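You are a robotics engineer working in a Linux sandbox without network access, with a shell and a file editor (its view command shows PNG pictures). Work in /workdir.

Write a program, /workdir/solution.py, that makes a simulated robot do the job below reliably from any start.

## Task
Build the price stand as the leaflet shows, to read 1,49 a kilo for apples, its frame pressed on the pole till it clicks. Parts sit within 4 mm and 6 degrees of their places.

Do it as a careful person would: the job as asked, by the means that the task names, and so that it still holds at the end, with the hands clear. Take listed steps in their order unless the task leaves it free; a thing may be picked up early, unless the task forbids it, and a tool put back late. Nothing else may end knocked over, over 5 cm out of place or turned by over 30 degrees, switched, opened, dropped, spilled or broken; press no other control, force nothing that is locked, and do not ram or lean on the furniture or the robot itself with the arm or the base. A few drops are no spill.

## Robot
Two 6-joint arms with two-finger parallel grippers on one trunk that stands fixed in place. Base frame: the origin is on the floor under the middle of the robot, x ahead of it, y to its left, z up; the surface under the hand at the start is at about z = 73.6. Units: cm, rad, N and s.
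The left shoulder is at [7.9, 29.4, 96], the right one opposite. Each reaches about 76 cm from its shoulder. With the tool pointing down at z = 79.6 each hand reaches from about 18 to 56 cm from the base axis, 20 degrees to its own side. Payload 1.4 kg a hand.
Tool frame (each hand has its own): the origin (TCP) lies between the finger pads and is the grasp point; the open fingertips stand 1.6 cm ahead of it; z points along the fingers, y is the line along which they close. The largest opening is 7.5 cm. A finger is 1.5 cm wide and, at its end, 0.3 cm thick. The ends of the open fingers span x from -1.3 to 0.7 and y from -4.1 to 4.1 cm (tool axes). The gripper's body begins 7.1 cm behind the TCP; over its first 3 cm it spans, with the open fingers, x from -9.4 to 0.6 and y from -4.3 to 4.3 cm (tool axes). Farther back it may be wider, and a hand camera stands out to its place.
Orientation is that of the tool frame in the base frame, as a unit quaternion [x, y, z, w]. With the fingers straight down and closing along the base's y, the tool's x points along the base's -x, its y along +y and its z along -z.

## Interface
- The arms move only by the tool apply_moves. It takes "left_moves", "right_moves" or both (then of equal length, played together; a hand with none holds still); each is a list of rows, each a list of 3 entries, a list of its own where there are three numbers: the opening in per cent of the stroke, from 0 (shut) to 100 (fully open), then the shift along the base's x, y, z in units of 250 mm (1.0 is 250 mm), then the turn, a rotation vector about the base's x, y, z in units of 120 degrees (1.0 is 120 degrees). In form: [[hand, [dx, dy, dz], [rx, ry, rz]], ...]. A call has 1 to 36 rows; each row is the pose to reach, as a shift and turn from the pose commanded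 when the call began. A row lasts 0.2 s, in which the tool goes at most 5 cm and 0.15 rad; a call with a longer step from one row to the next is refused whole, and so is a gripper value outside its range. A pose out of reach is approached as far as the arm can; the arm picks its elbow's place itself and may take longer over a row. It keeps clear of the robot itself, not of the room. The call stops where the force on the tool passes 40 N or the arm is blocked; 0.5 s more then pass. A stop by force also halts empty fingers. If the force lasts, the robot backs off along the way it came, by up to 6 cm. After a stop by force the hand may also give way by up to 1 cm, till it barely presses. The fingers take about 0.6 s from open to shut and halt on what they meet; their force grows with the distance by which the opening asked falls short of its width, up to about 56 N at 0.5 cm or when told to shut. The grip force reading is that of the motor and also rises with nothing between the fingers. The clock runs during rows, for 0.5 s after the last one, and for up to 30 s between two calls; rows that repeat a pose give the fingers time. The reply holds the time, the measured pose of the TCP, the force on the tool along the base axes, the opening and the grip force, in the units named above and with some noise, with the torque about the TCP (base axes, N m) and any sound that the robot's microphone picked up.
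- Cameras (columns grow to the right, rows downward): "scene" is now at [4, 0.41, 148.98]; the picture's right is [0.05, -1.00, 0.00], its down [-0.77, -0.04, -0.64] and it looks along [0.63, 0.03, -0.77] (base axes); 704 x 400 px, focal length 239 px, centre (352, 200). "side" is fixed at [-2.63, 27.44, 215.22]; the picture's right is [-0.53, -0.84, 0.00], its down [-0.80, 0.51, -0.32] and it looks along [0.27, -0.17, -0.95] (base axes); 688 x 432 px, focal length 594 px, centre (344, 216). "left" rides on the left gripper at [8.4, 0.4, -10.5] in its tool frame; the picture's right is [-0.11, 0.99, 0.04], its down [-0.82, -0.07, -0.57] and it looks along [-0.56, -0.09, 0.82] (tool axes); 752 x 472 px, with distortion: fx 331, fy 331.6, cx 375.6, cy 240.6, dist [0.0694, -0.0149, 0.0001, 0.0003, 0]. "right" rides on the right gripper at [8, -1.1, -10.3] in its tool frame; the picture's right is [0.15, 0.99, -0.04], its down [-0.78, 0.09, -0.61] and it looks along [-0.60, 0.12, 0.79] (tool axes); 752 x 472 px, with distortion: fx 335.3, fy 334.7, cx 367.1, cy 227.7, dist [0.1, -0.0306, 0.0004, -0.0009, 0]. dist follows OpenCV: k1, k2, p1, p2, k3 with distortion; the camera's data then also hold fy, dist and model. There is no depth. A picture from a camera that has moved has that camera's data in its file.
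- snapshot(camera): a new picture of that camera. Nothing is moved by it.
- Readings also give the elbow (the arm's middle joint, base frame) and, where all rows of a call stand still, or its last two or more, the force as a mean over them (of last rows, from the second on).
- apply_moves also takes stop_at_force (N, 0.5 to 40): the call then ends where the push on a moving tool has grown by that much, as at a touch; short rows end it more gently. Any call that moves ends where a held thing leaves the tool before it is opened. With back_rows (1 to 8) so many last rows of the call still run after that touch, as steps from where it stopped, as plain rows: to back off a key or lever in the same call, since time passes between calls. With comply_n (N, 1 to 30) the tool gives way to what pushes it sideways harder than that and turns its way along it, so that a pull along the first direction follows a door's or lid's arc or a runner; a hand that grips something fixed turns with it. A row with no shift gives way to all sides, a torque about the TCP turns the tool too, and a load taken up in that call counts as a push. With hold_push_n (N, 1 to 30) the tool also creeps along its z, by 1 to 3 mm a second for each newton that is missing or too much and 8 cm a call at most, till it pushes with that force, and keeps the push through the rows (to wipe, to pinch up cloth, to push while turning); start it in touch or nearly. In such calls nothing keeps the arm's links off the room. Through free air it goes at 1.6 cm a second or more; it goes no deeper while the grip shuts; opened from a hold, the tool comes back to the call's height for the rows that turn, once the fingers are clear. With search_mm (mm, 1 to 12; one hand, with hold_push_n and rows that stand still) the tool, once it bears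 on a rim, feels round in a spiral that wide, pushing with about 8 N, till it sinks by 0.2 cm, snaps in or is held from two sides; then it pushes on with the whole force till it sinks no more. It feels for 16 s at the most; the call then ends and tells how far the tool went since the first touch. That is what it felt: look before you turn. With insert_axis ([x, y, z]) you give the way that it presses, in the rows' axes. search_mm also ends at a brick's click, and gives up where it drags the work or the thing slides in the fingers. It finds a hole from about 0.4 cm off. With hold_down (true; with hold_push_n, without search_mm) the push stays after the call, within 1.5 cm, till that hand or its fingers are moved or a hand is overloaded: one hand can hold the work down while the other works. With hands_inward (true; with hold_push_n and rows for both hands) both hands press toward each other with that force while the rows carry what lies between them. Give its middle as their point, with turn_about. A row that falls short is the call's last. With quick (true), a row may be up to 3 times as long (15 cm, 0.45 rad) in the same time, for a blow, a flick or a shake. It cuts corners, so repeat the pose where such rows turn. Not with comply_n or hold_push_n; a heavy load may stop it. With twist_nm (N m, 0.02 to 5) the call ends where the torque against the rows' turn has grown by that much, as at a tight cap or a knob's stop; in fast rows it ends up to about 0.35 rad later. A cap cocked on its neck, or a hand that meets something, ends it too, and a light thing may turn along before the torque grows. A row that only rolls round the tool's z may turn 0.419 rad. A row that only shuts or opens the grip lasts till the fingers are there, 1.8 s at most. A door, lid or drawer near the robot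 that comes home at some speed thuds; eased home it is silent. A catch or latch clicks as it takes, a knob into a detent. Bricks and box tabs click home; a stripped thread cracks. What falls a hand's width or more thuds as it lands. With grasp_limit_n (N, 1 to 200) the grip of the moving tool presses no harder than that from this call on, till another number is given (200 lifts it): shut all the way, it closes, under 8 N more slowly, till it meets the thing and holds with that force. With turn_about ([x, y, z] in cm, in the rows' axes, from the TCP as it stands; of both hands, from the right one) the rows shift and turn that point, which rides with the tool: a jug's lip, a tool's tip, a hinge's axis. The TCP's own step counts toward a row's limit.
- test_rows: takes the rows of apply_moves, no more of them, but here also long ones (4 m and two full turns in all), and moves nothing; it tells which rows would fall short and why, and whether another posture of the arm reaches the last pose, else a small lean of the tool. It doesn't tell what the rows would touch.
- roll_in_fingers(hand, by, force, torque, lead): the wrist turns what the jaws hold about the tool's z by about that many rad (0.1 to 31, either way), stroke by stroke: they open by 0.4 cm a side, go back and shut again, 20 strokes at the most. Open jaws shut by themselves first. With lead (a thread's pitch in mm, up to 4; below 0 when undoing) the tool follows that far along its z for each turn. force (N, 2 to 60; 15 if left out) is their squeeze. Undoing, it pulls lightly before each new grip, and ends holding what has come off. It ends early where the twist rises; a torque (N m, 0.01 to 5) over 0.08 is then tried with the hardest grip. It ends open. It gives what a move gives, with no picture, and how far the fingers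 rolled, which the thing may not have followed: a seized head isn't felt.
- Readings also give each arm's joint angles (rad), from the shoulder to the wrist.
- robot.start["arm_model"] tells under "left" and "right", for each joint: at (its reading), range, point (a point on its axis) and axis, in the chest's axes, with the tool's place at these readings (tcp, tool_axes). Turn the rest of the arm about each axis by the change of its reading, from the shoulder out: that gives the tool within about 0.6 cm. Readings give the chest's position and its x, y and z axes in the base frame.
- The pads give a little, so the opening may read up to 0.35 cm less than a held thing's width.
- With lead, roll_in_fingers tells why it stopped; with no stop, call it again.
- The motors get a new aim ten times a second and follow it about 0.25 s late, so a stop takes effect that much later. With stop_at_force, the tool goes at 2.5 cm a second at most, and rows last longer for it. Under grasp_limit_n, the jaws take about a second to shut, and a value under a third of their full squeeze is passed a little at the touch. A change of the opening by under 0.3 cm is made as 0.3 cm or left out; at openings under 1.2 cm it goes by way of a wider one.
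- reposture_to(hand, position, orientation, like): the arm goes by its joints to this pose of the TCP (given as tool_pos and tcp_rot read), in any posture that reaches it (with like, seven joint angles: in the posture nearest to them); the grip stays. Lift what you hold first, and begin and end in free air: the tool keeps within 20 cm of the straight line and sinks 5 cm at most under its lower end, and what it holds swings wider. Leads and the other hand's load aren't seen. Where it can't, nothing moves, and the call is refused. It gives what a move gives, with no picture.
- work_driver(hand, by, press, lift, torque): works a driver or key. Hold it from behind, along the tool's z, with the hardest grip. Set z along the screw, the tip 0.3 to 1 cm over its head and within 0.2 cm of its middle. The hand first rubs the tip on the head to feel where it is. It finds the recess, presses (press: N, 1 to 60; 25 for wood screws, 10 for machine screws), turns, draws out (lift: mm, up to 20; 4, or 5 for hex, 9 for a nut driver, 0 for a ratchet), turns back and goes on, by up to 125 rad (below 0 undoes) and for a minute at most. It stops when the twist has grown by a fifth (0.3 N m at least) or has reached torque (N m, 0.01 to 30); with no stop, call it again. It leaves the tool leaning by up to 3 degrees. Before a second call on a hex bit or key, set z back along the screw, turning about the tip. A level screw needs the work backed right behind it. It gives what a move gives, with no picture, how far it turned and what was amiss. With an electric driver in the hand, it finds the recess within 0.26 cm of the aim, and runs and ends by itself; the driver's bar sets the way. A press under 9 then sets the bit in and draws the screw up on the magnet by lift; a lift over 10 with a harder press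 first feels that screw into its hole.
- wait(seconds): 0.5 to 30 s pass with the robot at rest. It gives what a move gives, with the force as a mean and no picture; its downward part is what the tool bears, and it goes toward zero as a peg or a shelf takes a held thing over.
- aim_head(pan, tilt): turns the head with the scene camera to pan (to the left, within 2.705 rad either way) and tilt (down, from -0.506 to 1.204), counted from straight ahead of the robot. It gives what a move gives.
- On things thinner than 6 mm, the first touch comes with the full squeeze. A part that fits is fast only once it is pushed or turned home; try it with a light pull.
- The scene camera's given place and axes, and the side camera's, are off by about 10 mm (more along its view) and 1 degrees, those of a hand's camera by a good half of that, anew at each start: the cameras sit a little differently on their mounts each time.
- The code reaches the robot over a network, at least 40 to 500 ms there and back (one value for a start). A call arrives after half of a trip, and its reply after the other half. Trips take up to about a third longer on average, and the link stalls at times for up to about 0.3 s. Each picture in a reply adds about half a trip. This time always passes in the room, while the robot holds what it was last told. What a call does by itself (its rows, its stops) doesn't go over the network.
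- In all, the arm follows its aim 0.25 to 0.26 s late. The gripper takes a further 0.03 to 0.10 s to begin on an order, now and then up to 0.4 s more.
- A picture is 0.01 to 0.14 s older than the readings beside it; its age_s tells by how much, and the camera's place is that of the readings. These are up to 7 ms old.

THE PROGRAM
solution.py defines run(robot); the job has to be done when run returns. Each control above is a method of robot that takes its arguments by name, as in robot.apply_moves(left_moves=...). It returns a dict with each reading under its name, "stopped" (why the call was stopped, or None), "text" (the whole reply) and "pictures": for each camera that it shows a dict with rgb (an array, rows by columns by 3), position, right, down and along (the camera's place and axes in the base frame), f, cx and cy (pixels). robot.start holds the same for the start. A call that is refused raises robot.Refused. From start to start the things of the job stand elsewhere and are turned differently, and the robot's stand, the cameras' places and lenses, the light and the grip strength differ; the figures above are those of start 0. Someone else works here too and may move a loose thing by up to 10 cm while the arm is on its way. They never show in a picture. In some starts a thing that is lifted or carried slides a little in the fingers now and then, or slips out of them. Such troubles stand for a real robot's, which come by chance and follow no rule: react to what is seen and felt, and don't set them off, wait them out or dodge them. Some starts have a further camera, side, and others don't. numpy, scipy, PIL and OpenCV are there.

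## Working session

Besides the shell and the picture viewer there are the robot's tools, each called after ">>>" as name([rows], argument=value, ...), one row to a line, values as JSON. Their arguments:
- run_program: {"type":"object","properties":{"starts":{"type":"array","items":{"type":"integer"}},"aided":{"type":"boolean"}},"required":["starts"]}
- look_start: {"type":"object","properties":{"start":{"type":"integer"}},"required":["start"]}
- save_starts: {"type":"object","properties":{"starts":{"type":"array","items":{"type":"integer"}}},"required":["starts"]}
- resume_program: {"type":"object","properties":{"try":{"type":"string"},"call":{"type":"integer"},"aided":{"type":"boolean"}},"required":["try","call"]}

Start 0 reads:
t: 0.0
left_tool_pos: [34.85, 19.05, 94.93]
left_tcp_rot: [0.003, 1.0, -0.003, 0.006]
left_ft_force: [-0.8, 0.3, -0.7]
left_moment: [-0.02, -0.02, 0.0]
left_width: 7.51
left_grasp_force: 0.1
left_joint angles: [0.319, 0.291, 0.0, 1.609, 1.227, 1.571, 0.314]
left_elbow: [15.1, 26.98, 121.32]
right_tool_pos: [27.54, -44.4, 100.76]
right_tcp_rot: [0.006, 1.0, -0.002, -0.007]
right_ft_force: [-0.3, -1.3, 0.6]
right_moment: [0.0, 0.03, 0.02]
right_width: 7.51
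right_grasp_force: 0.1
right_joint angles: [-0.503, 0.108, 0.0, 1.606, 1.44, 1.581, -0.49]
right_elbow: [10.29, -32.3, 122.21]
chest position: [-0.01, -0.0, 96.0]
chest axes: [[1.0, 0.0003, 0.0], [-0.0003, 1.0, 0.0], [0.0, 0.0, 1.0]]
head pan, tilt: [0.047, 0.881]
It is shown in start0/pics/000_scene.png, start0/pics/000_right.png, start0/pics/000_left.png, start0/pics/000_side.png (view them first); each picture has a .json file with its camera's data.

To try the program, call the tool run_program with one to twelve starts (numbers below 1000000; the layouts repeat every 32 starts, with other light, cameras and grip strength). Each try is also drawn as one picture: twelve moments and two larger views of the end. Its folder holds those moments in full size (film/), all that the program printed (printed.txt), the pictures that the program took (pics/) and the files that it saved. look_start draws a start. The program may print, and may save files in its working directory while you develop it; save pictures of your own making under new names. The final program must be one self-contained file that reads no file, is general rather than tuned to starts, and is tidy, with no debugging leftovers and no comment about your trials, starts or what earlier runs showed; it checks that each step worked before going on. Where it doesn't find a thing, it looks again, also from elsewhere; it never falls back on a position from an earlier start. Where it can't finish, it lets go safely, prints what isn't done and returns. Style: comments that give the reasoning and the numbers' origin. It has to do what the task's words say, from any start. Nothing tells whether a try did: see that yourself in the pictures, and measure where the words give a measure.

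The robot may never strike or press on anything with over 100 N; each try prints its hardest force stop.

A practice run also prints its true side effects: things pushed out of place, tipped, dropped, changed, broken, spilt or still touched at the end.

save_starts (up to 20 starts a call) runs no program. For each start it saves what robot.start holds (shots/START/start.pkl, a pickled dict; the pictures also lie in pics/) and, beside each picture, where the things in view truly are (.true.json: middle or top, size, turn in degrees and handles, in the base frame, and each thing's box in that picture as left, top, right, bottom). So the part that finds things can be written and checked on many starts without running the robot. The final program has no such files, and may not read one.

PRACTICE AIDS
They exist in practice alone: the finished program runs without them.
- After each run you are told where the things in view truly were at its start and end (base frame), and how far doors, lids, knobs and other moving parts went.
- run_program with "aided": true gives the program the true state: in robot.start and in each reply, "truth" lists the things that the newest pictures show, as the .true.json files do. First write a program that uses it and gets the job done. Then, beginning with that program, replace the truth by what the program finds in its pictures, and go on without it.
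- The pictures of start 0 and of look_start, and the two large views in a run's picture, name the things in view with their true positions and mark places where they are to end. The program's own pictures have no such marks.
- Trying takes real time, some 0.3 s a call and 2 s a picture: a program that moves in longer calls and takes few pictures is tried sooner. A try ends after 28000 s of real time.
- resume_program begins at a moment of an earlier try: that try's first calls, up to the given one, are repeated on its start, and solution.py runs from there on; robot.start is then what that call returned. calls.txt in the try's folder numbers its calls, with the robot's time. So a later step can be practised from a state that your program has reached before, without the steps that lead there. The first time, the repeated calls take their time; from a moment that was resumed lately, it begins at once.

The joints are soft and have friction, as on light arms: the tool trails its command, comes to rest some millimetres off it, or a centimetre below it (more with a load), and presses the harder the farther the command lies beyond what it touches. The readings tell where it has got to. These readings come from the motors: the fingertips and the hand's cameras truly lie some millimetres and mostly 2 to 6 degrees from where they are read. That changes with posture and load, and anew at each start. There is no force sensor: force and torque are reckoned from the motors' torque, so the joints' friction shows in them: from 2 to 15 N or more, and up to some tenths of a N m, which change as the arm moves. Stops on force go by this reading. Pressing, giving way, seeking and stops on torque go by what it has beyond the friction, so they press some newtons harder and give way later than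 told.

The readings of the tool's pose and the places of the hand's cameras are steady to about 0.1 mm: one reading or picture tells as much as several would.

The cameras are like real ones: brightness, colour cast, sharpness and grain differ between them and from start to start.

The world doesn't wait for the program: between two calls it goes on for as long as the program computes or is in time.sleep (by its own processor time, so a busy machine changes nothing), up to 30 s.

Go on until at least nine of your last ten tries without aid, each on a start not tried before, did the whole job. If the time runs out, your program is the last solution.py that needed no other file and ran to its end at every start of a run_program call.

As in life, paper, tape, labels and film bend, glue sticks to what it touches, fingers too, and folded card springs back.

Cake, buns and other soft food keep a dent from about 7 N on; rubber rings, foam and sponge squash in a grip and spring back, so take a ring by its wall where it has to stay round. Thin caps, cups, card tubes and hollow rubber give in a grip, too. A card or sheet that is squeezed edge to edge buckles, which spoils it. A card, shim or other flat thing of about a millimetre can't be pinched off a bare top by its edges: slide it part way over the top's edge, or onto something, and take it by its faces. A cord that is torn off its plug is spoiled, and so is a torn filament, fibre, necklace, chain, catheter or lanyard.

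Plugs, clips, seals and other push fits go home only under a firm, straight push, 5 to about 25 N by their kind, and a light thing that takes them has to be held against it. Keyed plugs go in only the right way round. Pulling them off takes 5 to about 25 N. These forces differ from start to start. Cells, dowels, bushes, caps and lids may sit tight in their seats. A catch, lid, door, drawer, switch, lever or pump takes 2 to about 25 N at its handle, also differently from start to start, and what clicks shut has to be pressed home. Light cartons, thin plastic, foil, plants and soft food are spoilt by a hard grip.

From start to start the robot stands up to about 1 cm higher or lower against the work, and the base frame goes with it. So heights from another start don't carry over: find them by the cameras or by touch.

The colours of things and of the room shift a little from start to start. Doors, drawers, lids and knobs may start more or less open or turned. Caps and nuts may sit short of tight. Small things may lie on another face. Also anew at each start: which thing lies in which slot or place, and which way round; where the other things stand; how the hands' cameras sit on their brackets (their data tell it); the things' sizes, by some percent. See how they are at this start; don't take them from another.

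```bash
cd /workdir; ls -laR . | head -50; cat start0/pics/*.json; nproc; free -g; python3 -c "import cv2, scipy, numpy; print(cv2.__version__, scipy.__version__, numpy.__version__)"
```

```text
.:
total 16
drwxr-xr-x  4 agent agent 4096 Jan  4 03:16 .
drwxr-xr-x 22 root  root  4096 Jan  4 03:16 ..
drwxr-xr-x  2 agent agent 4096 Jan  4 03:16 pics
drwxr-xr-x  3 agent agent 4096 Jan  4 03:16 start0

./pics:
total 8
drwxr-xr-x 2 agent agent 4096 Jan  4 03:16 .
drwxr-xr-x 4 agent agent 4096 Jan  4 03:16 ..

./start0:
total 12
drwxr-xr-x 3 agent agent 4096 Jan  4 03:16 .
drwxr-xr-x 4 agent agent 4096 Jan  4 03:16 ..
drwxr-xr-x 2 agent agent 4096 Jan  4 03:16 pics

./start0/pics:
total 1752
drwxr-xr-x 2 agent agent   4096 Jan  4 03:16 .
drwxr-xr-x 3 agent agent   4096 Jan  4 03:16 ..
-rw-r--r-- 1 agent agent    273 Jan  1  1970 000_left.json
-rw-r--r-- 1 agent agent 497510 Jan  1  1970 000_left.png
-rw-r--r-- 1 agent agent    271 Jan  1  1970 000_right.json
-rw-r--r-- 1 agent agent 351229 Jan  1  1970 000_right.png
-rw-r--r-- 1 agent agent    192 Jan  1  1970 000_scene.json
-rw-r--r-- 1 agent agent 450187 Jan  1  1970 000_scene.png
-rw-r--r-- 1 agent agent    195 Jan  1  1970 000_side.json
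-rw-r--r-- 1 agent agent 463358 Jan  1  1970 000_side.png
{"position": [26.29, 19.52, 105.28], "right": [0.1158, 0.9924, -0.04], "down": [0.8098, -0.071, 0.5823], "along": [0.5752, -0.0999, -0.8119], "f": 331.0, "cx": 375.6, "cy": 240.6, "fy": 331.6, "dist": [0.0694, -0.0149, 0.0001, 0.0003, 0], "model": "radial", "age_s": 0.021}{"position": [19.75, -45.35, 111.2], "right": [-0.1377, 0.9898, 0.0365], "down": [0.7931, 0.0881, 0.6027], "along": [0.5933, 0.1119, -0.7972], "f": 335.3, "cx": 367.1, "cy": 227.7, "fy": 334.7, "dist": [0.1, -0.0306, 0.0004, -0.0009, 0], "model": "radial", "age_s": 0.03}{"position": [4.0, 0.41, 148.98], "right": [0.0476, -0.9989, 0.0], "down": [-0.7711, -0.0368, -0.6356], "along": [0.6349, 0.0303, -0.772], "f": 238.6, "cx": 352.0, "cy": 200.0, "age_s": 0.038}{"position": [-2.63, 27.44, 215.22], "right": [-0.5349, -0.8449, 0.0], "down": [-0.7994, 0.506, -0.324], "along": [0.2737, -0.1733, -0.9461], "f": 593.5, "cx": 344.0, "cy": 216.0, "age_s": 0.086}2
               total        used        free      shared  buff/cache   available
Mem:               3           0           3           0           0           3
Swap:              0           0           0
4.12.0 1.16.1 2.3.5
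```

View /workdir/start0/pics/000_scene.png

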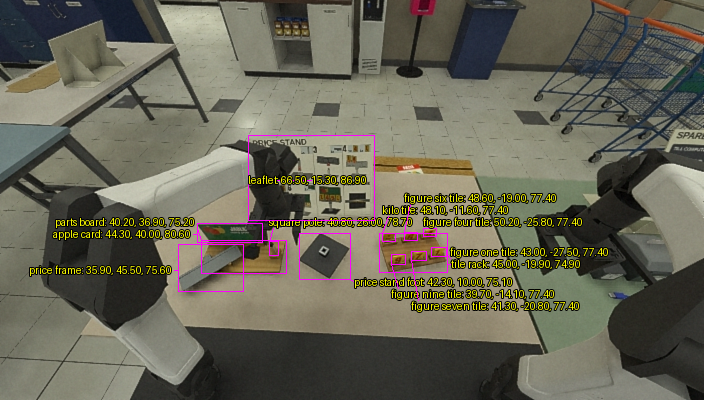

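View /workdir/start0/pics/000_right.png

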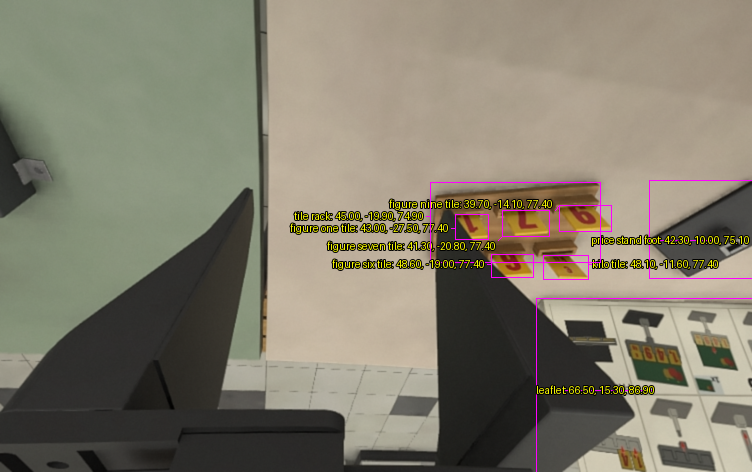

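View /workdir/start0/pics/000_left.png

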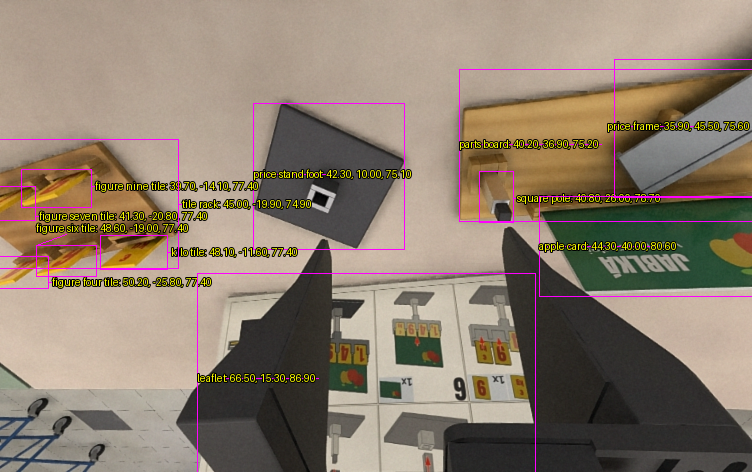

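View /workdir/start0/pics/000_side.png

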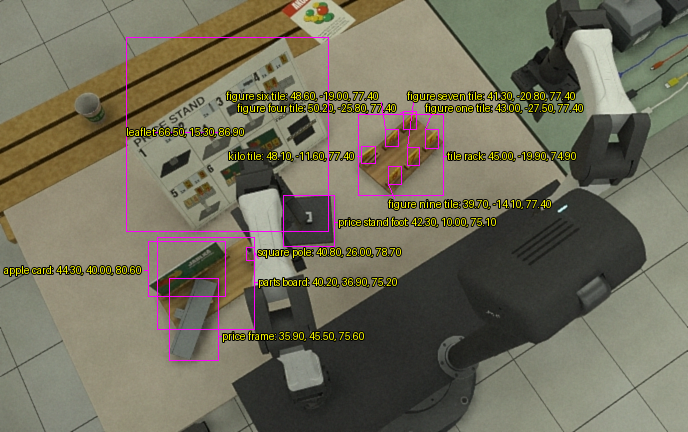

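>>> save_starts(starts=[0,1,2,3,4,5,6,7,8,9,10,11,12,13,14,15])

```text
shots/0: start.pkl, pics/000_scene.true.json, pics/000_right.true.json, pics/000_left.true.json, pics/000_side.true.json
shots/1: start.pkl, pics/000_scene.true.json, pics/000_right.true.json, pics/000_left.true.json, pics/000_side.true.json
shots/2: start.pkl, pics/000_scene.true.json, pics/000_right.true.json, pics/000_left.true.json, pics/000_side.true.json
shots/3: start.pkl, pics/000_scene.true.json, pics/000_right.true.json, pics/000_left.true.json, pics/000_side.true.json
shots/4: start.pkl, pics/000_scene.true.json, pics/000_right.true.json, pics/000_left.true.json, pics/000_side.true.json
shots/5: start.pkl, pics/000_scene.true.json, pics/000_right.true.json, pics/000_left.true.json, pics/000_side.true.json
shots/6: start.pkl, pics/000_scene.true.json, pics/000_right.true.json, pics/000_left.true.json, pics/000_side.true.json
shots/7: start.pkl, pics/000_scene.true.json, pics/000_right.true.json, pics/000_left.true.json, pics/000_side.true.json
shots/8: start.pkl, pics/000_scene.true.json, pics/000_right.true.json, pics/000_left.true.json, pics/000_side.true.json
shots/9: start.pkl, pics/000_scene.true.json, pics/000_right.true.json, pics/000_left.true.json, pics/000_side.true.json
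shots/10: start.pkl, pics/000_scene.true.json, pics/000_right.true.json, pics/000_left.true.json, pics/000_side.true.json
shots/11: start.pkl, pics/000_scene.true.json, pics/000_right.true.json, pics/000_left.true.json, pics/000_side.true.json
shots/12: start.pkl, pics/000_scene.true.json, pics/000_right.true.json, pics/000_left.true.json, pics/000_side.true.json
shots/13: start.pkl, pics/000_scene.true.json, pics/000_right.true.json, pics/000_left.true.json, pics/000_side.true.json
shots/14: start.pkl, pics/000_scene.true.json, pics/000_right.true.json, pics/000_left.true.json, pics/000_side.true.json
shots/15: start.pkl, pics/000_scene.true.json, pics/000_right.true.json, pics/000_left.true.json, pics/000_side.true.json
```

>>> look_start(start=1)

```text
t: 0.0
left_tool_pos: [25.93, 8.76, 99.56]
left_tcp_rot: [0.005, 1.0, -0.005, 0.002]
left_ft_force: [0.2, 0.0, 0.5]
left_moment: [0.01, -0.03, -0.02]
left_width: 7.51
left_grasp_force: 0.2
left_joint angles: [0.716, 0.188, 0.0, 1.557, 1.388, 1.566, 0.705]
left_elbow: [11.21, 25.4, 121.91]
right_tool_pos: [24.75, -48.6, 97.33]
right_tcp_rot: [0.007, 1.0, 0.001, -0.005]
right_ft_force: [0.4, 0.3, -0.2]
right_moment: [0.02, -0.03, -0.02]
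right_width: 7.51
right_grasp_force: 0.0
right_joint angles: [-0.675, 0.105, 0.0, 1.744, 1.304, 1.576, -0.661]
right_elbow: [9.7, -32.99, 122.31]
chest position: [-0.01, 0.01, 96.01]
chest axes: [[1.0, 0.0, 0.0], [0.0, 1.0, 0.0], [0.0, 0.0, 1.0]]
head pan, tilt: [0.194, 0.969]
pictures: runs/002_start1/pics/000_scene.png, runs/002_start1/pics/000_right.png, runs/002_start1/pics/000_left.png, runs/002_start1/pics/000_side.png
```

```bash
cd /workdir; cat shots/0/pics/000_scene.true.json; echo; python3 -c "
import pickle
d=pickle.load(open('shots/0/start.pkl','rb'))
for k,v in d.items():
    if k=='pictures':
        for c,p in v.items(): print(c,{a:(b if a!='rgb' else b.shape) for a,b in p.items()})
    else: print(k,repr(v))
"
```

```text
{"time_s": 0.0, "things": [{"name": "price stand foot", "centre": [42.3, 10.0, 75.1], "size": [12.5, 12.5, 3.1], "yaw": -28.0, "tilt": 0, "foot_top_z": [73.6, 76.7], "box": [299, 233, 350, 279]}, {"name": "square pole", "centre": [40.8, 26.0, 78.7], "size": [1.3, 1.3, 8.3], "yaw": -90.0, "tilt": 0, "foot_top_z": [74.6, 82.8], "box": [269, 241, 278, 255]}, {"name": "figure one tile", "centre": [43.0, -27.5, 77.4], "size": [3.9, 0.4, 5.6], "yaw": -76.0, "tilt": 3, "foot_top_z": [74.6, 80.2], "box": [431, 247, 446, 256]}, {"name": "figure four tile", "centre": [50.2, -25.8, 77.4], "size": [3.9, 0.4, 5.6], "yaw": -76.0, "tilt": 3, "foot_top_z": [74.6, 80.2], "box": [423, 228, 436, 236]}, {"name": "figure nine tile", "centre": [39.7, -14.1, 77.4], "size": [3.9, 0.4, 5.6], "yaw": -76.0, "tilt": 3, "foot_top_z": [74.6, 80.2], "box": [391, 254, 405, 264]}, {"name": "kilo tile", "centre": [48.1, -11.6, 77.4], "size": [3.9, 0.4, 5.6], "yaw": -85.0, "tilt": 4, "foot_top_z": [74.6, 80.2], "box": [382, 233, 395, 241]}, {"name": "apple card", "centre":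 [44.3, 40.0, 80.6], "size": [17.3, 0.4, 12.0], "yaw": -87.0, "tilt": 3, "foot_top_z": [74.6, 86.6], "box": [197, 223, 262, 242]}, {"name": "price frame", "centre": [35.9, 45.5, 75.6], "size": [18.2, 2.1, 7.1], "yaw": -48.0, "tilt": 90, "foot_top_z": [74.6, 76.7], "box": [178, 244, 243, 291]}, {"name": "parts board", "centre": [40.2, 36.9, 75.2], "size": [26.0, 11.6, 3.3], "yaw": -87.0, "tilt": 0, "foot_top_z": [73.6, 76.9], "box": [201, 240, 286, 273]}, {"name": "leaflet", "centre": [66.5, 15.3, 86.9], "size": [42.0, 19.3, 26.5], "yaw": -84.0, "tilt": 0, "foot_top_z": [73.6, 100.1], "box": [248, 135, 374, 220]}, {"name": "figure seven tile", "centre": [41.3, -20.8, 77.4], "size": [3.9, 0.4, 5.6], "yaw": -76.0, "tilt": 3, "foot_top_z": [74.6, 80.2], "box": [411, 251, 426, 260]}, {"name": "tile rack", "centre": [45.0, -19.9, 74.9], "size": [20.2, 11.6, 2.7], "yaw": -76.0, "tilt": 0, "foot_top_z": [73.6, 76.3], "box": [379, 233, 447, 272]}, {"name": "figure six tile", "centre": [48.6, -19.0, 77.4], "size": [3.9, 0.4, 5.6], "yaw": -76.0, "tilt": 3, "foot_top_z": [74.6, 80.2], "box": [404, 232, 417, 240]}]}
stopped None
text 't: 0.0\nleft_tool_pos: [34.85, 19.05, 94.93]\nleft_tcp_rot: [0.003, 1.0, -0.003, 0.006]\nleft_ft_force: [-0.8, 0.3, -0.7]\nleft_moment: [-0.02, -0.02, 0.0]\nleft_width: 7.51\nleft_grasp_force: 0.1\nleft_joint angles: [0.319, 0.291, 0.0, 1.609, 1.227, 1.571, 0.314]\nleft_elbow: [15.1, 26.98, 121.32]\nright_tool_pos: [27.54, -44.4, 100.76]\nright_tcp_rot: [0.006, 1.0, -0.002, -0.007]\nright_ft_force: [-0.3, -1.3, 0.6]\nright_moment: [0.0, 0.03, 0.02]\nright_width: 7.51\nright_grasp_force: 0.1\nright_joint angles: [-0.503, 0.108, 0.0, 1.606, 1.44, 1.581, -0.49]\nright_elbow: [10.29, -32.3, 122.21]\nchest position: [-0.01, -0.0, 96.0]\nchest axes: [[1.0, 0.0003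, 0.0], [-0.0003, 1.0, 0.0], [0.0, 0.0, 1.0]]\nhead pan, tilt: [0.047, 0.881]'
t 0.0
left_tool_pos [34.85, 19.05, 94.93]
left_tcp_rot [0.003, 1.0, -0.003, 0.006]
left_ft_force [-0.8, 0.3, -0.7]
left_moment [-0.02, -0.02, 0.0]
left_width 7.51
left_grasp_force 0.1
left_joint angles [0.319, 0.291, 0.0, 1.609, 1.227, 1.571, 0.314]
left_elbow [15.1, 26.98, 121.32]
right_tool_pos [27.54, -44.4, 100.76]
right_tcp_rot [0.006, 1.0, -0.002, -0.007]
right_ft_force [-0.3, -1.3, 0.6]
right_moment [0.0, 0.03, 0.02]
right_width 7.51
right_grasp_force 0.1
right_joint angles [-0.503, 0.108, 0.0, 1.606, 1.44, 1.581, -0.49]
right_elbow [10.29, -32.3, 122.21]
chest position [-0.01, -0.0, 96.0]
chest axes [[1.0, 0.0003, 0.0], [-0.0003, 1.0, 0.0], [0.0, 0.0, 1.0]]
head pan, tilt [0.047, 0.881]
scene {'position': array([  4.  ,   0.41, 148.98]), 'right': array([ 0.0476, -0.9989,  0.    ]), 'down': array([-0.7711, -0.0368, -0.6356]), 'along': array([ 0.6349,  0.0303, -0.772 ]), 'f': 238.6, 'cx': 352.0, 'cy': 200.0, 'age_s': 0.038, 'rgb': (400, 704, 3)}
right {'position': array([ 19.75, -45.35, 111.2 ]), 'right': array([-0.1377,  0.9898,  0.0365]), 'down': array([0.7931, 0.0881, 0.6027]), 'along': array([ 0.5933,  0.1119, -0.7972]), 'f': 335.3, 'cx': 367.1, 'cy': 227.7, 'fy': 334.7, 'dist': array([ 0.1   , -0.0306,  0.0004, -0.0009,  0.    ]), 'model': 'radial', 'age_s': 0.03, 'rgb': (472, 752, 3)}
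left {'position': array([ 26.29,  19.52, 105.28]), 'right': array([ 0.1158,  0.9924, -0.04  ]), 'down': array([ 0.8098, -0.071 ,  0.5823]), 'along': array([ 0.5752, -0.0999, -0.8119]), 'f': 331.0, 'cx': 375.6, 'cy': 240.6, 'fy': 331.6, 'dist': array([ 0.0694, -0.0149,  0.0001,  0.0003,  0.    ]), 'model': 'radial', 'age_s': 0.021, 'rgb': (472, 752, 3)}
side {'position': array([ -2.63,  27.44, 215.22]), 'right': array([-0.5349, -0.8449,  0.    ]), 'down': array([-0.7994,  0.506 , -0.324 ]), 'along': array([ 0.2737, -0.1733, -0.9461]), 'f': 593.5, 'cx': 344.0, 'cy': 216.0, 'age_s': 0.086, 'rgb': (432, 688, 3)}
arm_model {'left': {'at': [0.31887, 0.29164, 0.0, 1.60884, 1.22766, 1.57027, 0.31364], 'range': [[-2.58309, 3.01942], [-1.53589, 2.05949], [0.0, 0.0], [0.03491, 3.05433], [-1.53589, 1.53589], [0.03491, 3.10669], [-2.05949, 2.05949]], 'point': [[6.0, 30.0, -4.09], [7.9, 29.37, 0.0], [7.9, 29.37, 0.0], [15.11, 26.99, 25.28], [38.96, 19.11, 23.03], [42.81, 17.84, 15.68], [39.1, 19.07, 12.1]], 'axis': [[0.0, 0.0, -1.0], [0.3136, 0.9496, 0.0], [0.0, 0.0, 0.0], [0.3136, 0.9496, 0.0], [0.3136, 0.9496, 0.0], [0.9495, -0.3136, 0.0134], [-0.0126, 0.0047, 0.9999]], 'slides': [False, False, False, False, False, False, False], 'tcp': [34.87, 19.03, -1.06], 'tool_axes': [[-0.9999, 0.0052, -0.0126], [0.0053, 1.0, -0.0047], [0.0126, -0.0047, -0.9999]]}, 'right': {'at': [-0.50318, 0.10786, 0.0, 1.605, 1.4392, 1.58127, -0.49026], 'range': [[-2.58309, 3.01942], [-1.53589, 2.05949], [0.0, 0.0], [0.03491, 3.05433], [-1.53589, 1.53589], [0.03491, 3.10669], [-2.05949, 2.05949]], 'point': [[6.0, -30.0, -4.09], [7.75, -30.96, 0.0], [7.75, -30.96, 0.0], [10.24, -32.33, 26.25], [32.24, -44.44, 28.72], [35.63, -46.31, 21.27], [32.11, -44.42, 17.79]], 'axis': [[0.0, 0.0, 1.0], [0.4823, 0.876, 0.0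], [0.0, 0.0, 0.0], [0.4823, 0.876, 0.0], [0.4823, 0.876, 0.0], [-0.876, 0.4822, 0.0106], [-0.0143, -0.004, -0.9999]], 'slides': [False, False, False, False, False, False, False], 'tcp': [27.53, -44.42, 4.75], 'tool_axes': [[-0.9998, 0.0129, 0.0143], [0.0128, 0.9999, -0.0042], [-0.0143, -0.004, -0.9999]]}}
```

>>> save_starts(starts=[16,17,18,19,20,21,22,23,24,25,26,27,28,29,30,31])

```text
shots/16: start.pkl, pics/000_scene.true.json, pics/000_right.true.json, pics/000_left.true.json, pics/000_side.true.json
shots/17: start.pkl, pics/000_scene.true.json, pics/000_right.true.json, pics/000_left.true.json, pics/000_side.true.json
shots/18: start.pkl, pics/000_scene.true.json, pics/000_right.true.json, pics/000_left.true.json, pics/000_side.true.json
shots/19: start.pkl, pics/000_scene.true.json, pics/000_right.true.json, pics/000_left.true.json, pics/000_side.true.json
shots/20: start.pkl, pics/000_scene.true.json, pics/000_right.true.json, pics/000_left.true.json, pics/000_side.true.json
shots/21: start.pkl, pics/000_scene.true.json, pics/000_right.true.json, pics/000_left.true.json, pics/000_side.true.json
shots/22: start.pkl, pics/000_scene.true.json, pics/000_right.true.json, pics/000_left.true.json, pics/000_side.true.json
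shots/23: start.pkl, pics/000_scene.true.json, pics/000_right.true.json, pics/000_left.true.json, pics/000_side.true.json
shots/24: start.pkl, pics/000_scene.true.json, pics/000_right.true.json, pics/000_left.true.json, pics/000_side.true.json
shots/25: start.pkl, pics/000_scene.true.json, pics/000_right.true.json, pics/000_left.true.json, pics/000_side.true.json
shots/26: start.pkl, pics/000_scene.true.json, pics/000_right.true.json, pics/000_left.true.json, pics/000_side.true.json
shots/27: start.pkl, pics/000_scene.true.json, pics/000_right.true.json, pics/000_left.true.json, pics/000_side.true.json
shots/28: start.pkl, pics/000_scene.true.json, pics/000_right.true.json, pics/000_left.true.json, pics/000_side.true.json
shots/29: start.pkl, pics/000_scene.true.json, pics/000_right.true.json, pics/000_left.true.json, pics/000_side.true.json
shots/30: start.pkl, pics/000_scene.true.json, pics/000_right.true.json, pics/000_left.true.json, pics/000_side.true.json
shots/31: start.pkl, pics/000_scene.true.json, pics/000_right.true.json, pics/000_left.true.json, pics/000_side.true.json
```

View /workdir/runs/002_start1/pics/000_scene.png

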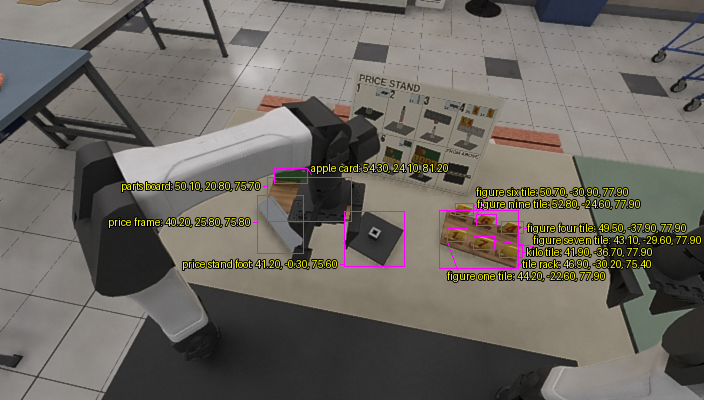

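```bash
cd /workdir; cat > tab.py <<'E'
import json,glob,pickle
for s in range(32):
    T={}
    for f in glob.glob(f'shots/{s}/pics/*.true.json'):
        for t in json.load(open(f))['things']: T[t['name']]=t
    d=pickle.load(open(f'shots/{s}/start.pkl','rb'))
    print(s,list(d['pictures']),d['left_tool_pos'],d['right_tool_pos'],d['head pan, tilt'])
    for n in ['price stand foot','square pole','price frame','apple card','parts board','tile rack','leaflet']:
        t=T.get(n)
        if t: print('   ',n,t['centre'],t['size'],t['yaw'],t['tilt'],t['foot_top_z'])
    print('    ',[(n.replace('figure ','').replace(' tile',''),t['centre'][:2],t['yaw'],t['tilt']) for n,t in T.items() if n.endswith('tile')], [t['size'] for n,t in T.items() if n.endswith('tile')][:1])
    print('    other',[n for n in T if not n.endswith('tile') and n not in ['price stand foot','square pole','price frame','apple card','parts board','tile rack','leaflet']])
E
python3 tab.py | head -150
```

```text
0 ['scene', 'right', 'left', 'side'] [34.85, 19.05, 94.93] [27.54, -44.4, 100.76] [0.047, 0.881]
    price stand foot [42.3, 10.0, 75.1] [12.5, 12.5, 3.1] -28.0 0 [73.6, 76.7]
    square pole [40.8, 26.0, 78.7] [1.3, 1.3, 8.3] -90.0 0 [74.6, 82.8]
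    price frame [35.9, 45.5, 75.6] [18.2, 2.1, 7.1] -48.0 90 [74.6, 76.7]
    apple card [44.3, 40.0, 80.6] [17.3, 0.4, 12.0] -87.0 3 [74.6, 86.6]
    parts board [40.2, 36.9, 75.2] [26.0, 11.6, 3.3] -87.0 0 [73.6, 76.9]
    tile rack [45.0, -19.9, 74.9] [20.2, 11.6, 2.7] -76.0 0 [73.6, 76.3]
    leaflet [66.5, 15.3, 86.9] [42.0, 19.3, 26.5] -84.0 0 [73.6, 100.1]
     [('one', [43.0, -27.5], -76.0, 3), ('four', [50.2, -25.8], -76.0, 3), ('nine', [39.7, -14.1], -76.0, 3), ('kilo', [48.1, -11.6], -85.0, 4), ('seven', [41.3, -20.8], -76.0, 3), ('six', [48.6, -19.0], -76.0, 3)] [[3.9, 0.4, 5.6]]
    other []
1 ['scene', 'right', 'left', 'side'] [25.93, 8.76, 99.56] [24.75, -48.6, 97.33] [0.194, 0.969]
    price stand foot [41.2, -0.3, 75.6] [12.9, 12.9, 3.2] -21.0 0 [74.0, 77.2]
    square pole [50.9, 9.6, 79.3] [1.4, 1.4, 8.5] -167.0 0 [75.0, 83.6]
    price frame [40.2, 25.8, 75.8] [18.8, 2.2, 7.4] -130.0 94 [73.9, 77.7]
    apple card [54.3, 24.1, 81.2] [17.9, 0.4, 12.4] -86.0 3 [75.0, 87.5]
    parts board [50.1, 20.8, 75.7] [26.8, 11.9, 3.4] -86.0 0 [74.0, 77.4]
    tile rack [46.9, -30.2, 75.4] [20.9, 11.9, 2.8] -99.0 0 [74.0, 76.8]
     [('one', [44.2, -22.6], -99.0, 3), ('four', [49.5, -37.9], -99.0, 3), ('nine', [52.8, -24.6], 79.0, 2), ('kilo', [41.9, -36.7], 81.0, 3), ('seven', [43.1, -29.6], -99.0, 3), ('six', [50.7, -30.9], -99.0, 3)] [[4.0, 0.4, 5.8]]
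    other []
2 ['scene', 'right', 'left', 'side'] [25.21, 10.01, 101.99] [37.04, -21.26, 94.62] [0.01, 1.056]
    price stand foot [39.6, 0.3, 74.8] [13.1, 13.1, 3.2] 159.0 0 [73.2, 76.4]
    square pole [46.9, 14.8, 78.5] [1.4, 1.4, 8.7] 0.0 0 [74.2, 82.8]
    price frame [37.5, 33.6, 75.1] [19.0, 2.2, 7.4] 15.0 94 [73.1, 77.2]
    apple card [49.5, 29.5, 80.5] [18.1, 0.4, 12.6] -85.0 3 [74.2, 86.8]
    parts board [45.9, 26.1, 74.9] [27.2, 12.1, 3.4] -85.0 0 [73.2, 76.6]
    tile rack [49.5, -19.8, 74.6] [21.1, 12.1, 2.8] -54.0 0 [73.2, 76.0]
     [('one', [50.6, -28.0], -54.0, 3), ('four', [57.1, -23.2], -54.0, 3), ('nine', [42.1, -16.2], -54.0, 3), ('kilo', [48.6, -11.5], -54.0, 3), ('seven', [46.3, -22.1], -54.0, 3), ('six', [52.9, -17.4], -54.0, 3)] [[4.0, 0.4, 5.8]]
    other []
3 ['scene', 'right', 'left', 'side'] [31.96, 9.91, 95.65] [32.16, -52.58, 95.74] [0.246, 1.049]
    price stand foot [52.3, 3.5, 75.7] [12.9, 12.9, 3.2] -58.0 0 [74.2, 77.3]
    square pole [52.4, 18.4, 79.4] [1.4, 1.4, 8.5] -83.0 0 [75.1, 83.7]
    price frame [42.4, 37.0, 76.1] [18.7, 2.2, 7.3] 51.0 86 [74.0, 78.1]
    apple card [55.0, 33.0, 81.3] [17.8, 0.4, 12.4] -83.0 3 [75.1, 87.5]
    parts board [51.0, 29.5, 75.8] [26.7, 11.9, 3.4] -83.0 0 [74.2, 77.5]
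    tile rack [48.0, -21.2, 75.5] [20.8, 11.9, 2.8] -69.0 0 [74.2, 76.9]
     [('one', [46.9, -29.2], -69.0, 3), ('four', [54.4, -26.4], -69.0, 3), ('nine', [41.9, -15.8], -69.0, 3), ('kilo', [49.3, -13.1], -69.0, 3), ('seven', [44.4, -22.5], -69.0, 3), ('six', [51.9, -19.7], -69.0, 3)] [[4.0, 0.4, 5.7]]
    other []
4 ['scene', 'right', 'left', 'side'] [31.09, 11.87, 96.04] [35.32, -17.49, 95.92] [0.058, 1.025]
    price stand foot [53.0, 1.5, 76.1] [12.3, 12.3, 3.0] 47.0 0 [74.6, 77.6]
    square pole [54.1, 24.1, 79.6] [1.3, 1.3, 8.2] 15.0 0 [75.5, 83.7]
    price frame [43.4, 19.5, 76.2] [17.9, 2.1, 7.0] 9.0 90 [74.6, 77.8]
    apple card [57.1, 36.0, 81.4] [17.1, 0.4, 11.9] -81.0 3 [75.5, 87.4]
    parts board [53.4, 32.5, 76.2] [25.6, 11.4, 3.2] -81.0 0 [74.6, 77.8]
    tile rack [45.1, -21.3, 75.9] [19.9, 11.4, 2.7] -82.0 0 [74.6, 77.2]
     [('one', [42.4, -28.5], -82.0, 3), ('four', [49.8, -27.5], -82.0, 0), ('nine', [40.6, -15.0], -82.0, 3), ('kilo', [47.8, -14.0], -82.0, 3), ('seven', [41.5, -21.8], -82.0, 3), ('six', [48.7, -20.8], -82.0, 3)] [[3.8, 0.4, 5.5]]
    other []
5 ['scene', 'right', 'left', 'side'] [26.03, 7.27, 97.79] [34.01, -19.96, 97.76] [-0.016, 1.052]
    price stand foot [33.0, -2.8, 74.9] [13.0, 13.0, 3.2] -1.0 0 [73.3, 76.5]
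    square pole [54.5, 3.4, 78.6] [1.4, 1.4, 8.6] -83.0 0 [74.3, 82.9]
    price frame [35.3, 24.3, 74.4] [18.8, 2.2, 7.4] 96.0 90 [73.3, 75.5]
    apple card [57.3, 18.0, 80.6] [17.9, 0.4, 12.5] -83.0 3 [74.3, 86.8]
    parts board [53.2, 14.6, 75.0] [26.9, 12.0, 3.4] -83.0 0 [73.3, 76.7]
    tile rack [47.2, -19.3, 74.7] [20.9, 12.0, 2.8] -111.0 0 [73.3, 76.1]
     [('one', [40.8, -24.6], -111.0, 3), ('four', [48.2, -27.4], -111.0, 3), ('nine', [45.9, -11.2], -111.0, 3), ('kilo', [53.3, -14.0], -111.0, 3), ('seven', [43.3, -17.9], -111.0, 3), ('six', [50.8, -20.7], -111.0, 3)] [[4.0, 0.4, 5.8]]
    other []
6 ['scene', 'right', 'left', 'side'] [29.49, 15.46, 99.5] [31.31, -11.37, 94.64] [0.033, 1.009]
    price stand foot [57.3, 9.1, 74.8] [13.8, 13.8, 3.4] 59.0 0 [73.1, 76.5]
    square pole [53.9, 24.1, 78.7] [1.5, 1.5, 9.1] -1.0 0 [74.1, 83.2]
    price frame [42.3, 10.8, 74.2] [20.0, 2.3, 7.8] -68.0 90 [73.1, 75.4]
    apple card [58.3, 37.1, 80.7] [19.0, 0.4, 13.2] -85.0 3 [74.1, 87.4]
    parts board [53.8, 33.5, 74.9] [28.6, 12.7, 3.6] -85.0 0 [73.1, 76.7]
    tile rack [40.9, -14.2, 74.6] [22.2, 12.7, 3.0] -106.0 0 [73.1, 76.0]
     [('one', [34.9, -20.4], -106.0, 3), ('four', [42.7, -22.6], -106.0, 3), ('nine', [38.7, -5.7], -106.0, 3), ('kilo', [47.2, -8.0], -106.0, 3), ('seven', [36.7, -13.0], -106.0, 3), ('six', [45.1, -15.4], -106.0, 3)] [[4.2, 0.4, 6.1]]
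    other []
7 ['scene', 'right', 'left', 'side'] [31.11, 12.77, 94.85] [30.11, -55.18, 95.06] [-0.054, 1.028]
    price stand foot [56.3, -3.2, 74.9] [12.3, 12.3, 3.0] 160.0 0 [73.3, 76.4]
    square pole [45.7, 19.9, 78.3] [1.3, 1.3, 8.1] -124.0 0 [74.3, 82.4]
    price frame [39.4, -4.4, 74.4] [17.8, 2.1, 7.0] 82.0 90 [73.3, 75.4]
    apple card [55.4, 30.2, 80.2] [17.0, 0.4, 11.8] -116.0 3 [74.3, 86.1]
    parts board [50.4, 29.5, 74.9] [25.5, 11.3, 3.2] -116.0 0 [73.3, 76.5]
    tile rack [53.0, -25.5, 74.7] [19.8, 11.3, 2.6] -83.0 0 [73.3, 76.0]
     [('one', [50.1, -32.7], -84.0, 0), ('four', [57.5, -31.7], -83.0, 3), ('nine', [48.5, -19.2], -83.0, 3), ('kilo', [55.7, -18.3], -83.0, 3), ('seven', [49.4, -25.9], -83.0, 3), ('six', [56.6, -25.0], -83.0, 3)] [[3.8, 0.4, 5.5]]
    other []
8 ['scene', 'right', 'left', 'side'] [30.5, 13.05, 96.18] [34.72, -18.93, 96.11] [-0.035, 1.075]
    price stand foot [48.5, -1.5, 76.2] [12.0, 12.0, 3.0] -6.0 0 [74.7, 77.7]
    square pole [45.2, 15.5, 79.6] [1.3, 1.3, 8.0] -23.0 0 [75.7, 83.6]
    price frame [37.9, 24.5, 76.4] [17.5, 2.0, 6.8] 157.0 90 [74.7, 78.1]
    apple card [53.1, 26.9, 81.4] [16.6, 0.4, 11.6] -107.0 3 [75.7, 87.2]
    parts board [48.3, 25.4, 76.3] [25.0, 11.1, 3.1] -107.0 0 [74.7, 77.9]
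    tile rack [45.6, -22.6, 76.0] [19.4, 11.1, 2.6] -126.0 0 [74.7, 77.3]
    leaflet [70.7, 6.9, 88.0] [42.0, 19.3, 26.5] -90.0 0 [74.7, 101.3]
     [('one', [38.8, -25.9], -126.0, 3), ('four', [44.6, -30.1], -126.0, 3), ('nine', [46.5, -15.1], -126.0, 3), ('kilo', [52.4, -19.2], -126.0, 3), ('seven', [42.7, -20.5], -126.0, 3), ('six', [48.5, -24.6], -126.0, 3)] [[3.7, 0.4, 5.4]]
    other []
9 ['scene', 'right', 'left', 'side'] [27.52, 1.69, 95.71] [25.88, -58.51, 95.66] [0.028, 0.997]
    price stand foot [34.2, -5.5, 75.6] [12.9, 12.9, 3.2] 93.0 0 [74.0, 77.2]
    square pole [47.0, 8.9, 79.3] [1.4, 1.4, 8.5] 15.0 0 [75.0, 83.6]
    price frame [35.2, 20.2, 75.8] [18.8, 2.2, 7.4] -32.0 93 [73.9, 77.7]
    apple card [48.4, 23.7, 81.2] [17.9, 0.4, 12.4] -78.0 3 [75.0, 87.4]
    parts board [44.7, 19.9, 75.7] [26.8, 11.9, 3.4] -78.0 0 [74.0, 77.4]
    tile rack [38.6, -29.8, 75.4] [20.9, 11.9, 2.8] -69.0 0 [74.0, 76.8]
    leaflet [68.4, -5.6, 87.3] [42.0, 19.3, 26.5] -91.0 0 [74.0, 100.6]
     [('one', [37.5, -37.9], -69.0, 3), ('four', [44.7, -35.2], -69.0, 3), ('nine', [32.5, -24.5], -69.0, 3), ('kilo', [39.7, -21.8], -69.0, 3), ('seven', [35.0, -31.2], -69.0, 3), ('six', [42.2, -28.5], -69.0, 3)] [[4.0, 0.4, 5.8]]
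    other []
10 ['scene', 'right', 'left', 'side'] [35.07, 18.64, 96.05] [31.35, -10.49, 96.09] [0.162, 0.995]
    price stand foot [58.2, 8.3, 76.2] [13.5, 13.5, 3.3] 134.0 0 [74.6, 77.9]
    square pole [47.2, 24.1, 80.1] [1.5, 1.5, 8.9] -110.0 0 [75.6, 84.5]
    price frame [34.9, 24.9, 75.7] [19.6, 2.3, 7.7] -108.0 90 [74.6, 76.9]
    apple card [55.3, 37.4, 82.1] [18.7, 0.4, 13.0] -104.0 3 [75.6, 88.6]
    parts board [50.0, 35.5, 76.3] [28.0, 12.4, 3.5] -104.0 0 [74.6, 78.1]
    tile rack [46.5, -18.0, 76.0] [21.8, 12.4, 2.9] -79.0 0 [74.6, 77.5]
    leaflet [78.6, 21.4, 87.8] [42.0, 19.3, 26.5] -85.0 0 [74.6, 101.1]
     [('one', [43.9, -26.1], -79.0, 3), ('four', [51.8, -24.6], -79.0, 3), ('nine', [41.1, -11.4], -79.0, 3), ('kilo', [49.3, -9.9], -79.0, 3), ('seven', [42.5, -18.8], -79.0, 3), ('six', [50.7, -17.2], -79.0, 3)] [[4.1, 0.4, 6.0]]
    other []
11 ['scene', 'right', 'left', 'side'] [34.04, 50.53, 95.66] [25.19, -47.88, 98.9] [-0.012, 1.018]
    price stand foot [51.1, 1.1, 75.6] [12.6, 12.6, 3.1] 175.0 0 [74.1, 77.2]
    square pole [45.7, 14.6, 79.2] [1.4, 1.4, 8.3] -81.0 0 [75.1, 83.4]
    price frame [73.9, 31.8, 75.2] [18.2, 2.1, 7.1] 93.0 90 [74.1, 76.2]
    apple card [49.9, 28.4, 81.1] [17.4, 0.4, 12.1] -89.0 3 [75.1, 87.1]
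    parts board [45.6, 25.5, 75.7] [26.1, 11.6, 3.3] -89.0 0 [74.1, 77.4]
    tile rack [42.5, -24.0, 75.5] [20.3, 11.6, 2.7] -78.0 0 [74.1, 76.8]
     [('one', [40.0, -31.7], -78.0, 3), ('four', [47.6, -30.1], -78.0, 3), ('nine', [44.7, -16.5], -78.0, 3), ('kilo', [38.1, -16.8], -72.0, 7), ('seven', [38.6, -24.9], -78.0, 3), ('six', [46.2, -23.3], -78.0, 3)] [[3.9, 0.4, 5.6]]
    other []
12 ['scene', 'right', 'left', 'side'] [28.14, 43.53, 100.09] [29.5, -55.92, 95.0] [0.024, 0.981]
    price stand foot [45.6, -2.8, 75.2] [13.3, 13.3, 3.3] -3.0 0 [73.5, 76.8]
    square pole [51.3, 16.9, 78.9] [1.4, 1.4, 8.8] -84.0 0 [74.6, 83.3]
    price frame [65.5, 22.9, 74.7] [19.3, 2.2, 7.5] 92.0 90 [73.5, 75.8]
    apple card [56.1, 31.4, 80.9] [18.4, 0.4, 12.7] -91.0 3 [74.6, 87.3]
    parts board [51.5, 28.4, 75.3] [27.5, 12.2, 3.5] -91.0 0 [73.5, 77.0]
    tile rack [55.6, -28.3, 75.0] [21.4, 12.2, 2.9] -79.0 0 [73.5, 76.4]
     [('one', [52.9, -36.3], -79.0, 3), ('four', [60.9, -34.7], -79.0, 3), ('nine', [50.1, -21.9], -79.0, 3), ('kilo', [58.4, -20.3], -79.0, 3), ('seven', [51.5, -29.1], -79.0, 3)] [[4.1, 0.4, 5.9]]
    other []
13 ['scene', 'right', 'left', 'side'] [26.36, 7.13, 99.27] [37.37, -19.19, 95.78] [0.314, 0.88]
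    price stand foot [52.5, -2.8, 75.9] [13.3, 13.3, 3.3] 2.0 0 [74.3, 77.6]
    square pole [46.6, 19.5, 79.7] [1.4, 1.4, 8.8] 174.0 0 [75.3, 84.1]
    price frame [35.5, 31.6, 76.1] [19.4, 2.3, 7.6] -41.0 93 [74.2, 78.0]
    apple card [50.4, 34.4, 81.7] [18.4, 0.4, 12.8] -87.0 3 [75.3, 88.1]
    parts board [46.0, 31.1, 76.0] [27.7, 12.3, 3.5] -87.0 0 [74.3, 77.8]
    tile rack [46.8, -24.1, 75.7] [21.5, 12.3, 2.9] -88.0 0 [74.3, 77.2]
    leaflet [77.0, -7.4, 87.6] [42.0, 19.3, 26.5] -87.0 0 [74.3, 100.8]
     [('one', [43.1, -31.7], -88.0, 3), ('four', [51.0, -31.3], -88.0, 3), ('nine', [42.2, -16.9], -88.0, 3), ('kilo', [50.7, -16.6], -88.0, 3), ('seven', [42.5, -24.3], -88.0, 3), ('six', [51.0, -24.0], -88.0, 3)] [[4.1, 0.4, 5.9]]
    other []
14 ['scene', 'right', 'left', 'side'] [29.97, 14.67, 102.22] [32.05, -9.05, 95.32] [0.223, 1.061]
    price stand foot [37.5, 8.7, 75.4] [13.3, 13.3, 3.3] 4.0 0 [73.8, 77.1]
    square pole [42.3, 21.1, 79.2] [1.4, 1.4, 8.8] 92.0 0 [74.8, 83.6]
    price frame [31.9, 31.1, 75.4] [19.4, 2.3, 7.6] 103.0 83 [73.5, 77.3]
    apple card [44.3, 36.2, 81.2] [18.5, 0.4, 12.8] -82.0 3 [74.8, 87.6]
    parts board [40.8, 32.6, 75.5] [27.7, 12.3, 3.5] -82.0 0 [73.8, 77.3]
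    tile rack [39.1, -14.5, 75.2] [21.5, 12.3, 2.9] -72.0 0 [73.8, 76.6]
    leaflet [64.6, 17.9, 87.0] [42.0, 19.3, 26.5] -91.0 0 [73.8, 100.3]
     [('one', [37.6, -22.8], -72.0, 3), ('four', [45.2, -20.3], -72.0, 3), ('nine', [32.9, -8.8], -72.0, 3), ('kilo', [40.9, -6.2], -72.0, 3), ('seven', [35.1, -15.8], -72.0, 3), ('six', [43.2, -13.2], -72.0, 3)] [[4.1, 0.4, 5.9]]
    other []
15 ['scene', 'right', 'left', 'side'] [28.83, 16.87, 101.79] [27.62, -43.63, 95.58] [0.272, 0.888]
    price stand foot [35.7, 9.7, 76.0] [12.6, 12.6, 3.1] -6.0 0 [74.4, 77.5]
    square pole [45.5, 22.0, 79.6] [1.4, 1.4, 8.3] 160.0 0 [75.4, 83.7]
    price frame [40.8, 34.8, 76.1] [18.3, 2.1, 7.2] -19.0 89 [74.4, 77.9]
    apple card [55.8, 32.2, 81.4] [17.5, 0.4, 12.1] -118.0 3 [75.4, 87.5]
    parts board [50.6, 31.7, 76.1] [26.2, 11.6, 3.3] -118.0 0 [74.4, 77.7]
    tile rack [45.8, -20.7, 75.8] [20.4, 11.6, 2.7] -112.0 0 [74.4, 77.1]
     [('one', [51.9, -15.6], 68.0, 3), ('four', [46.6, -28.6], -112.0, 3), ('nine', [44.9, -12.8], -112.0, 3), ('kilo', [39.7, -25.8], 68.0, 3), ('seven', [42.3, -19.3], -112.0, 3), ('six', [49.2, -22.1], -112.0, 3)] [[3.9, 0.4, 5.6]]
    other []Traceback (most recent call last):
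  File "/workdir/tab.py", line 10, in <module>
    if t: print('   ',n,t['centre'],t['size'],t['yaw'],t['tilt'],t['foot_top_z'])
          ~~~~~^^^^^^^^^^^^^^^^^^^^^^^^^^^^^^^^^^^^^^^^^^^^^^^^^^^^^^^^^^^^^^^^^^
BrokenPipeError: [Errno 32] Broken pipe
```

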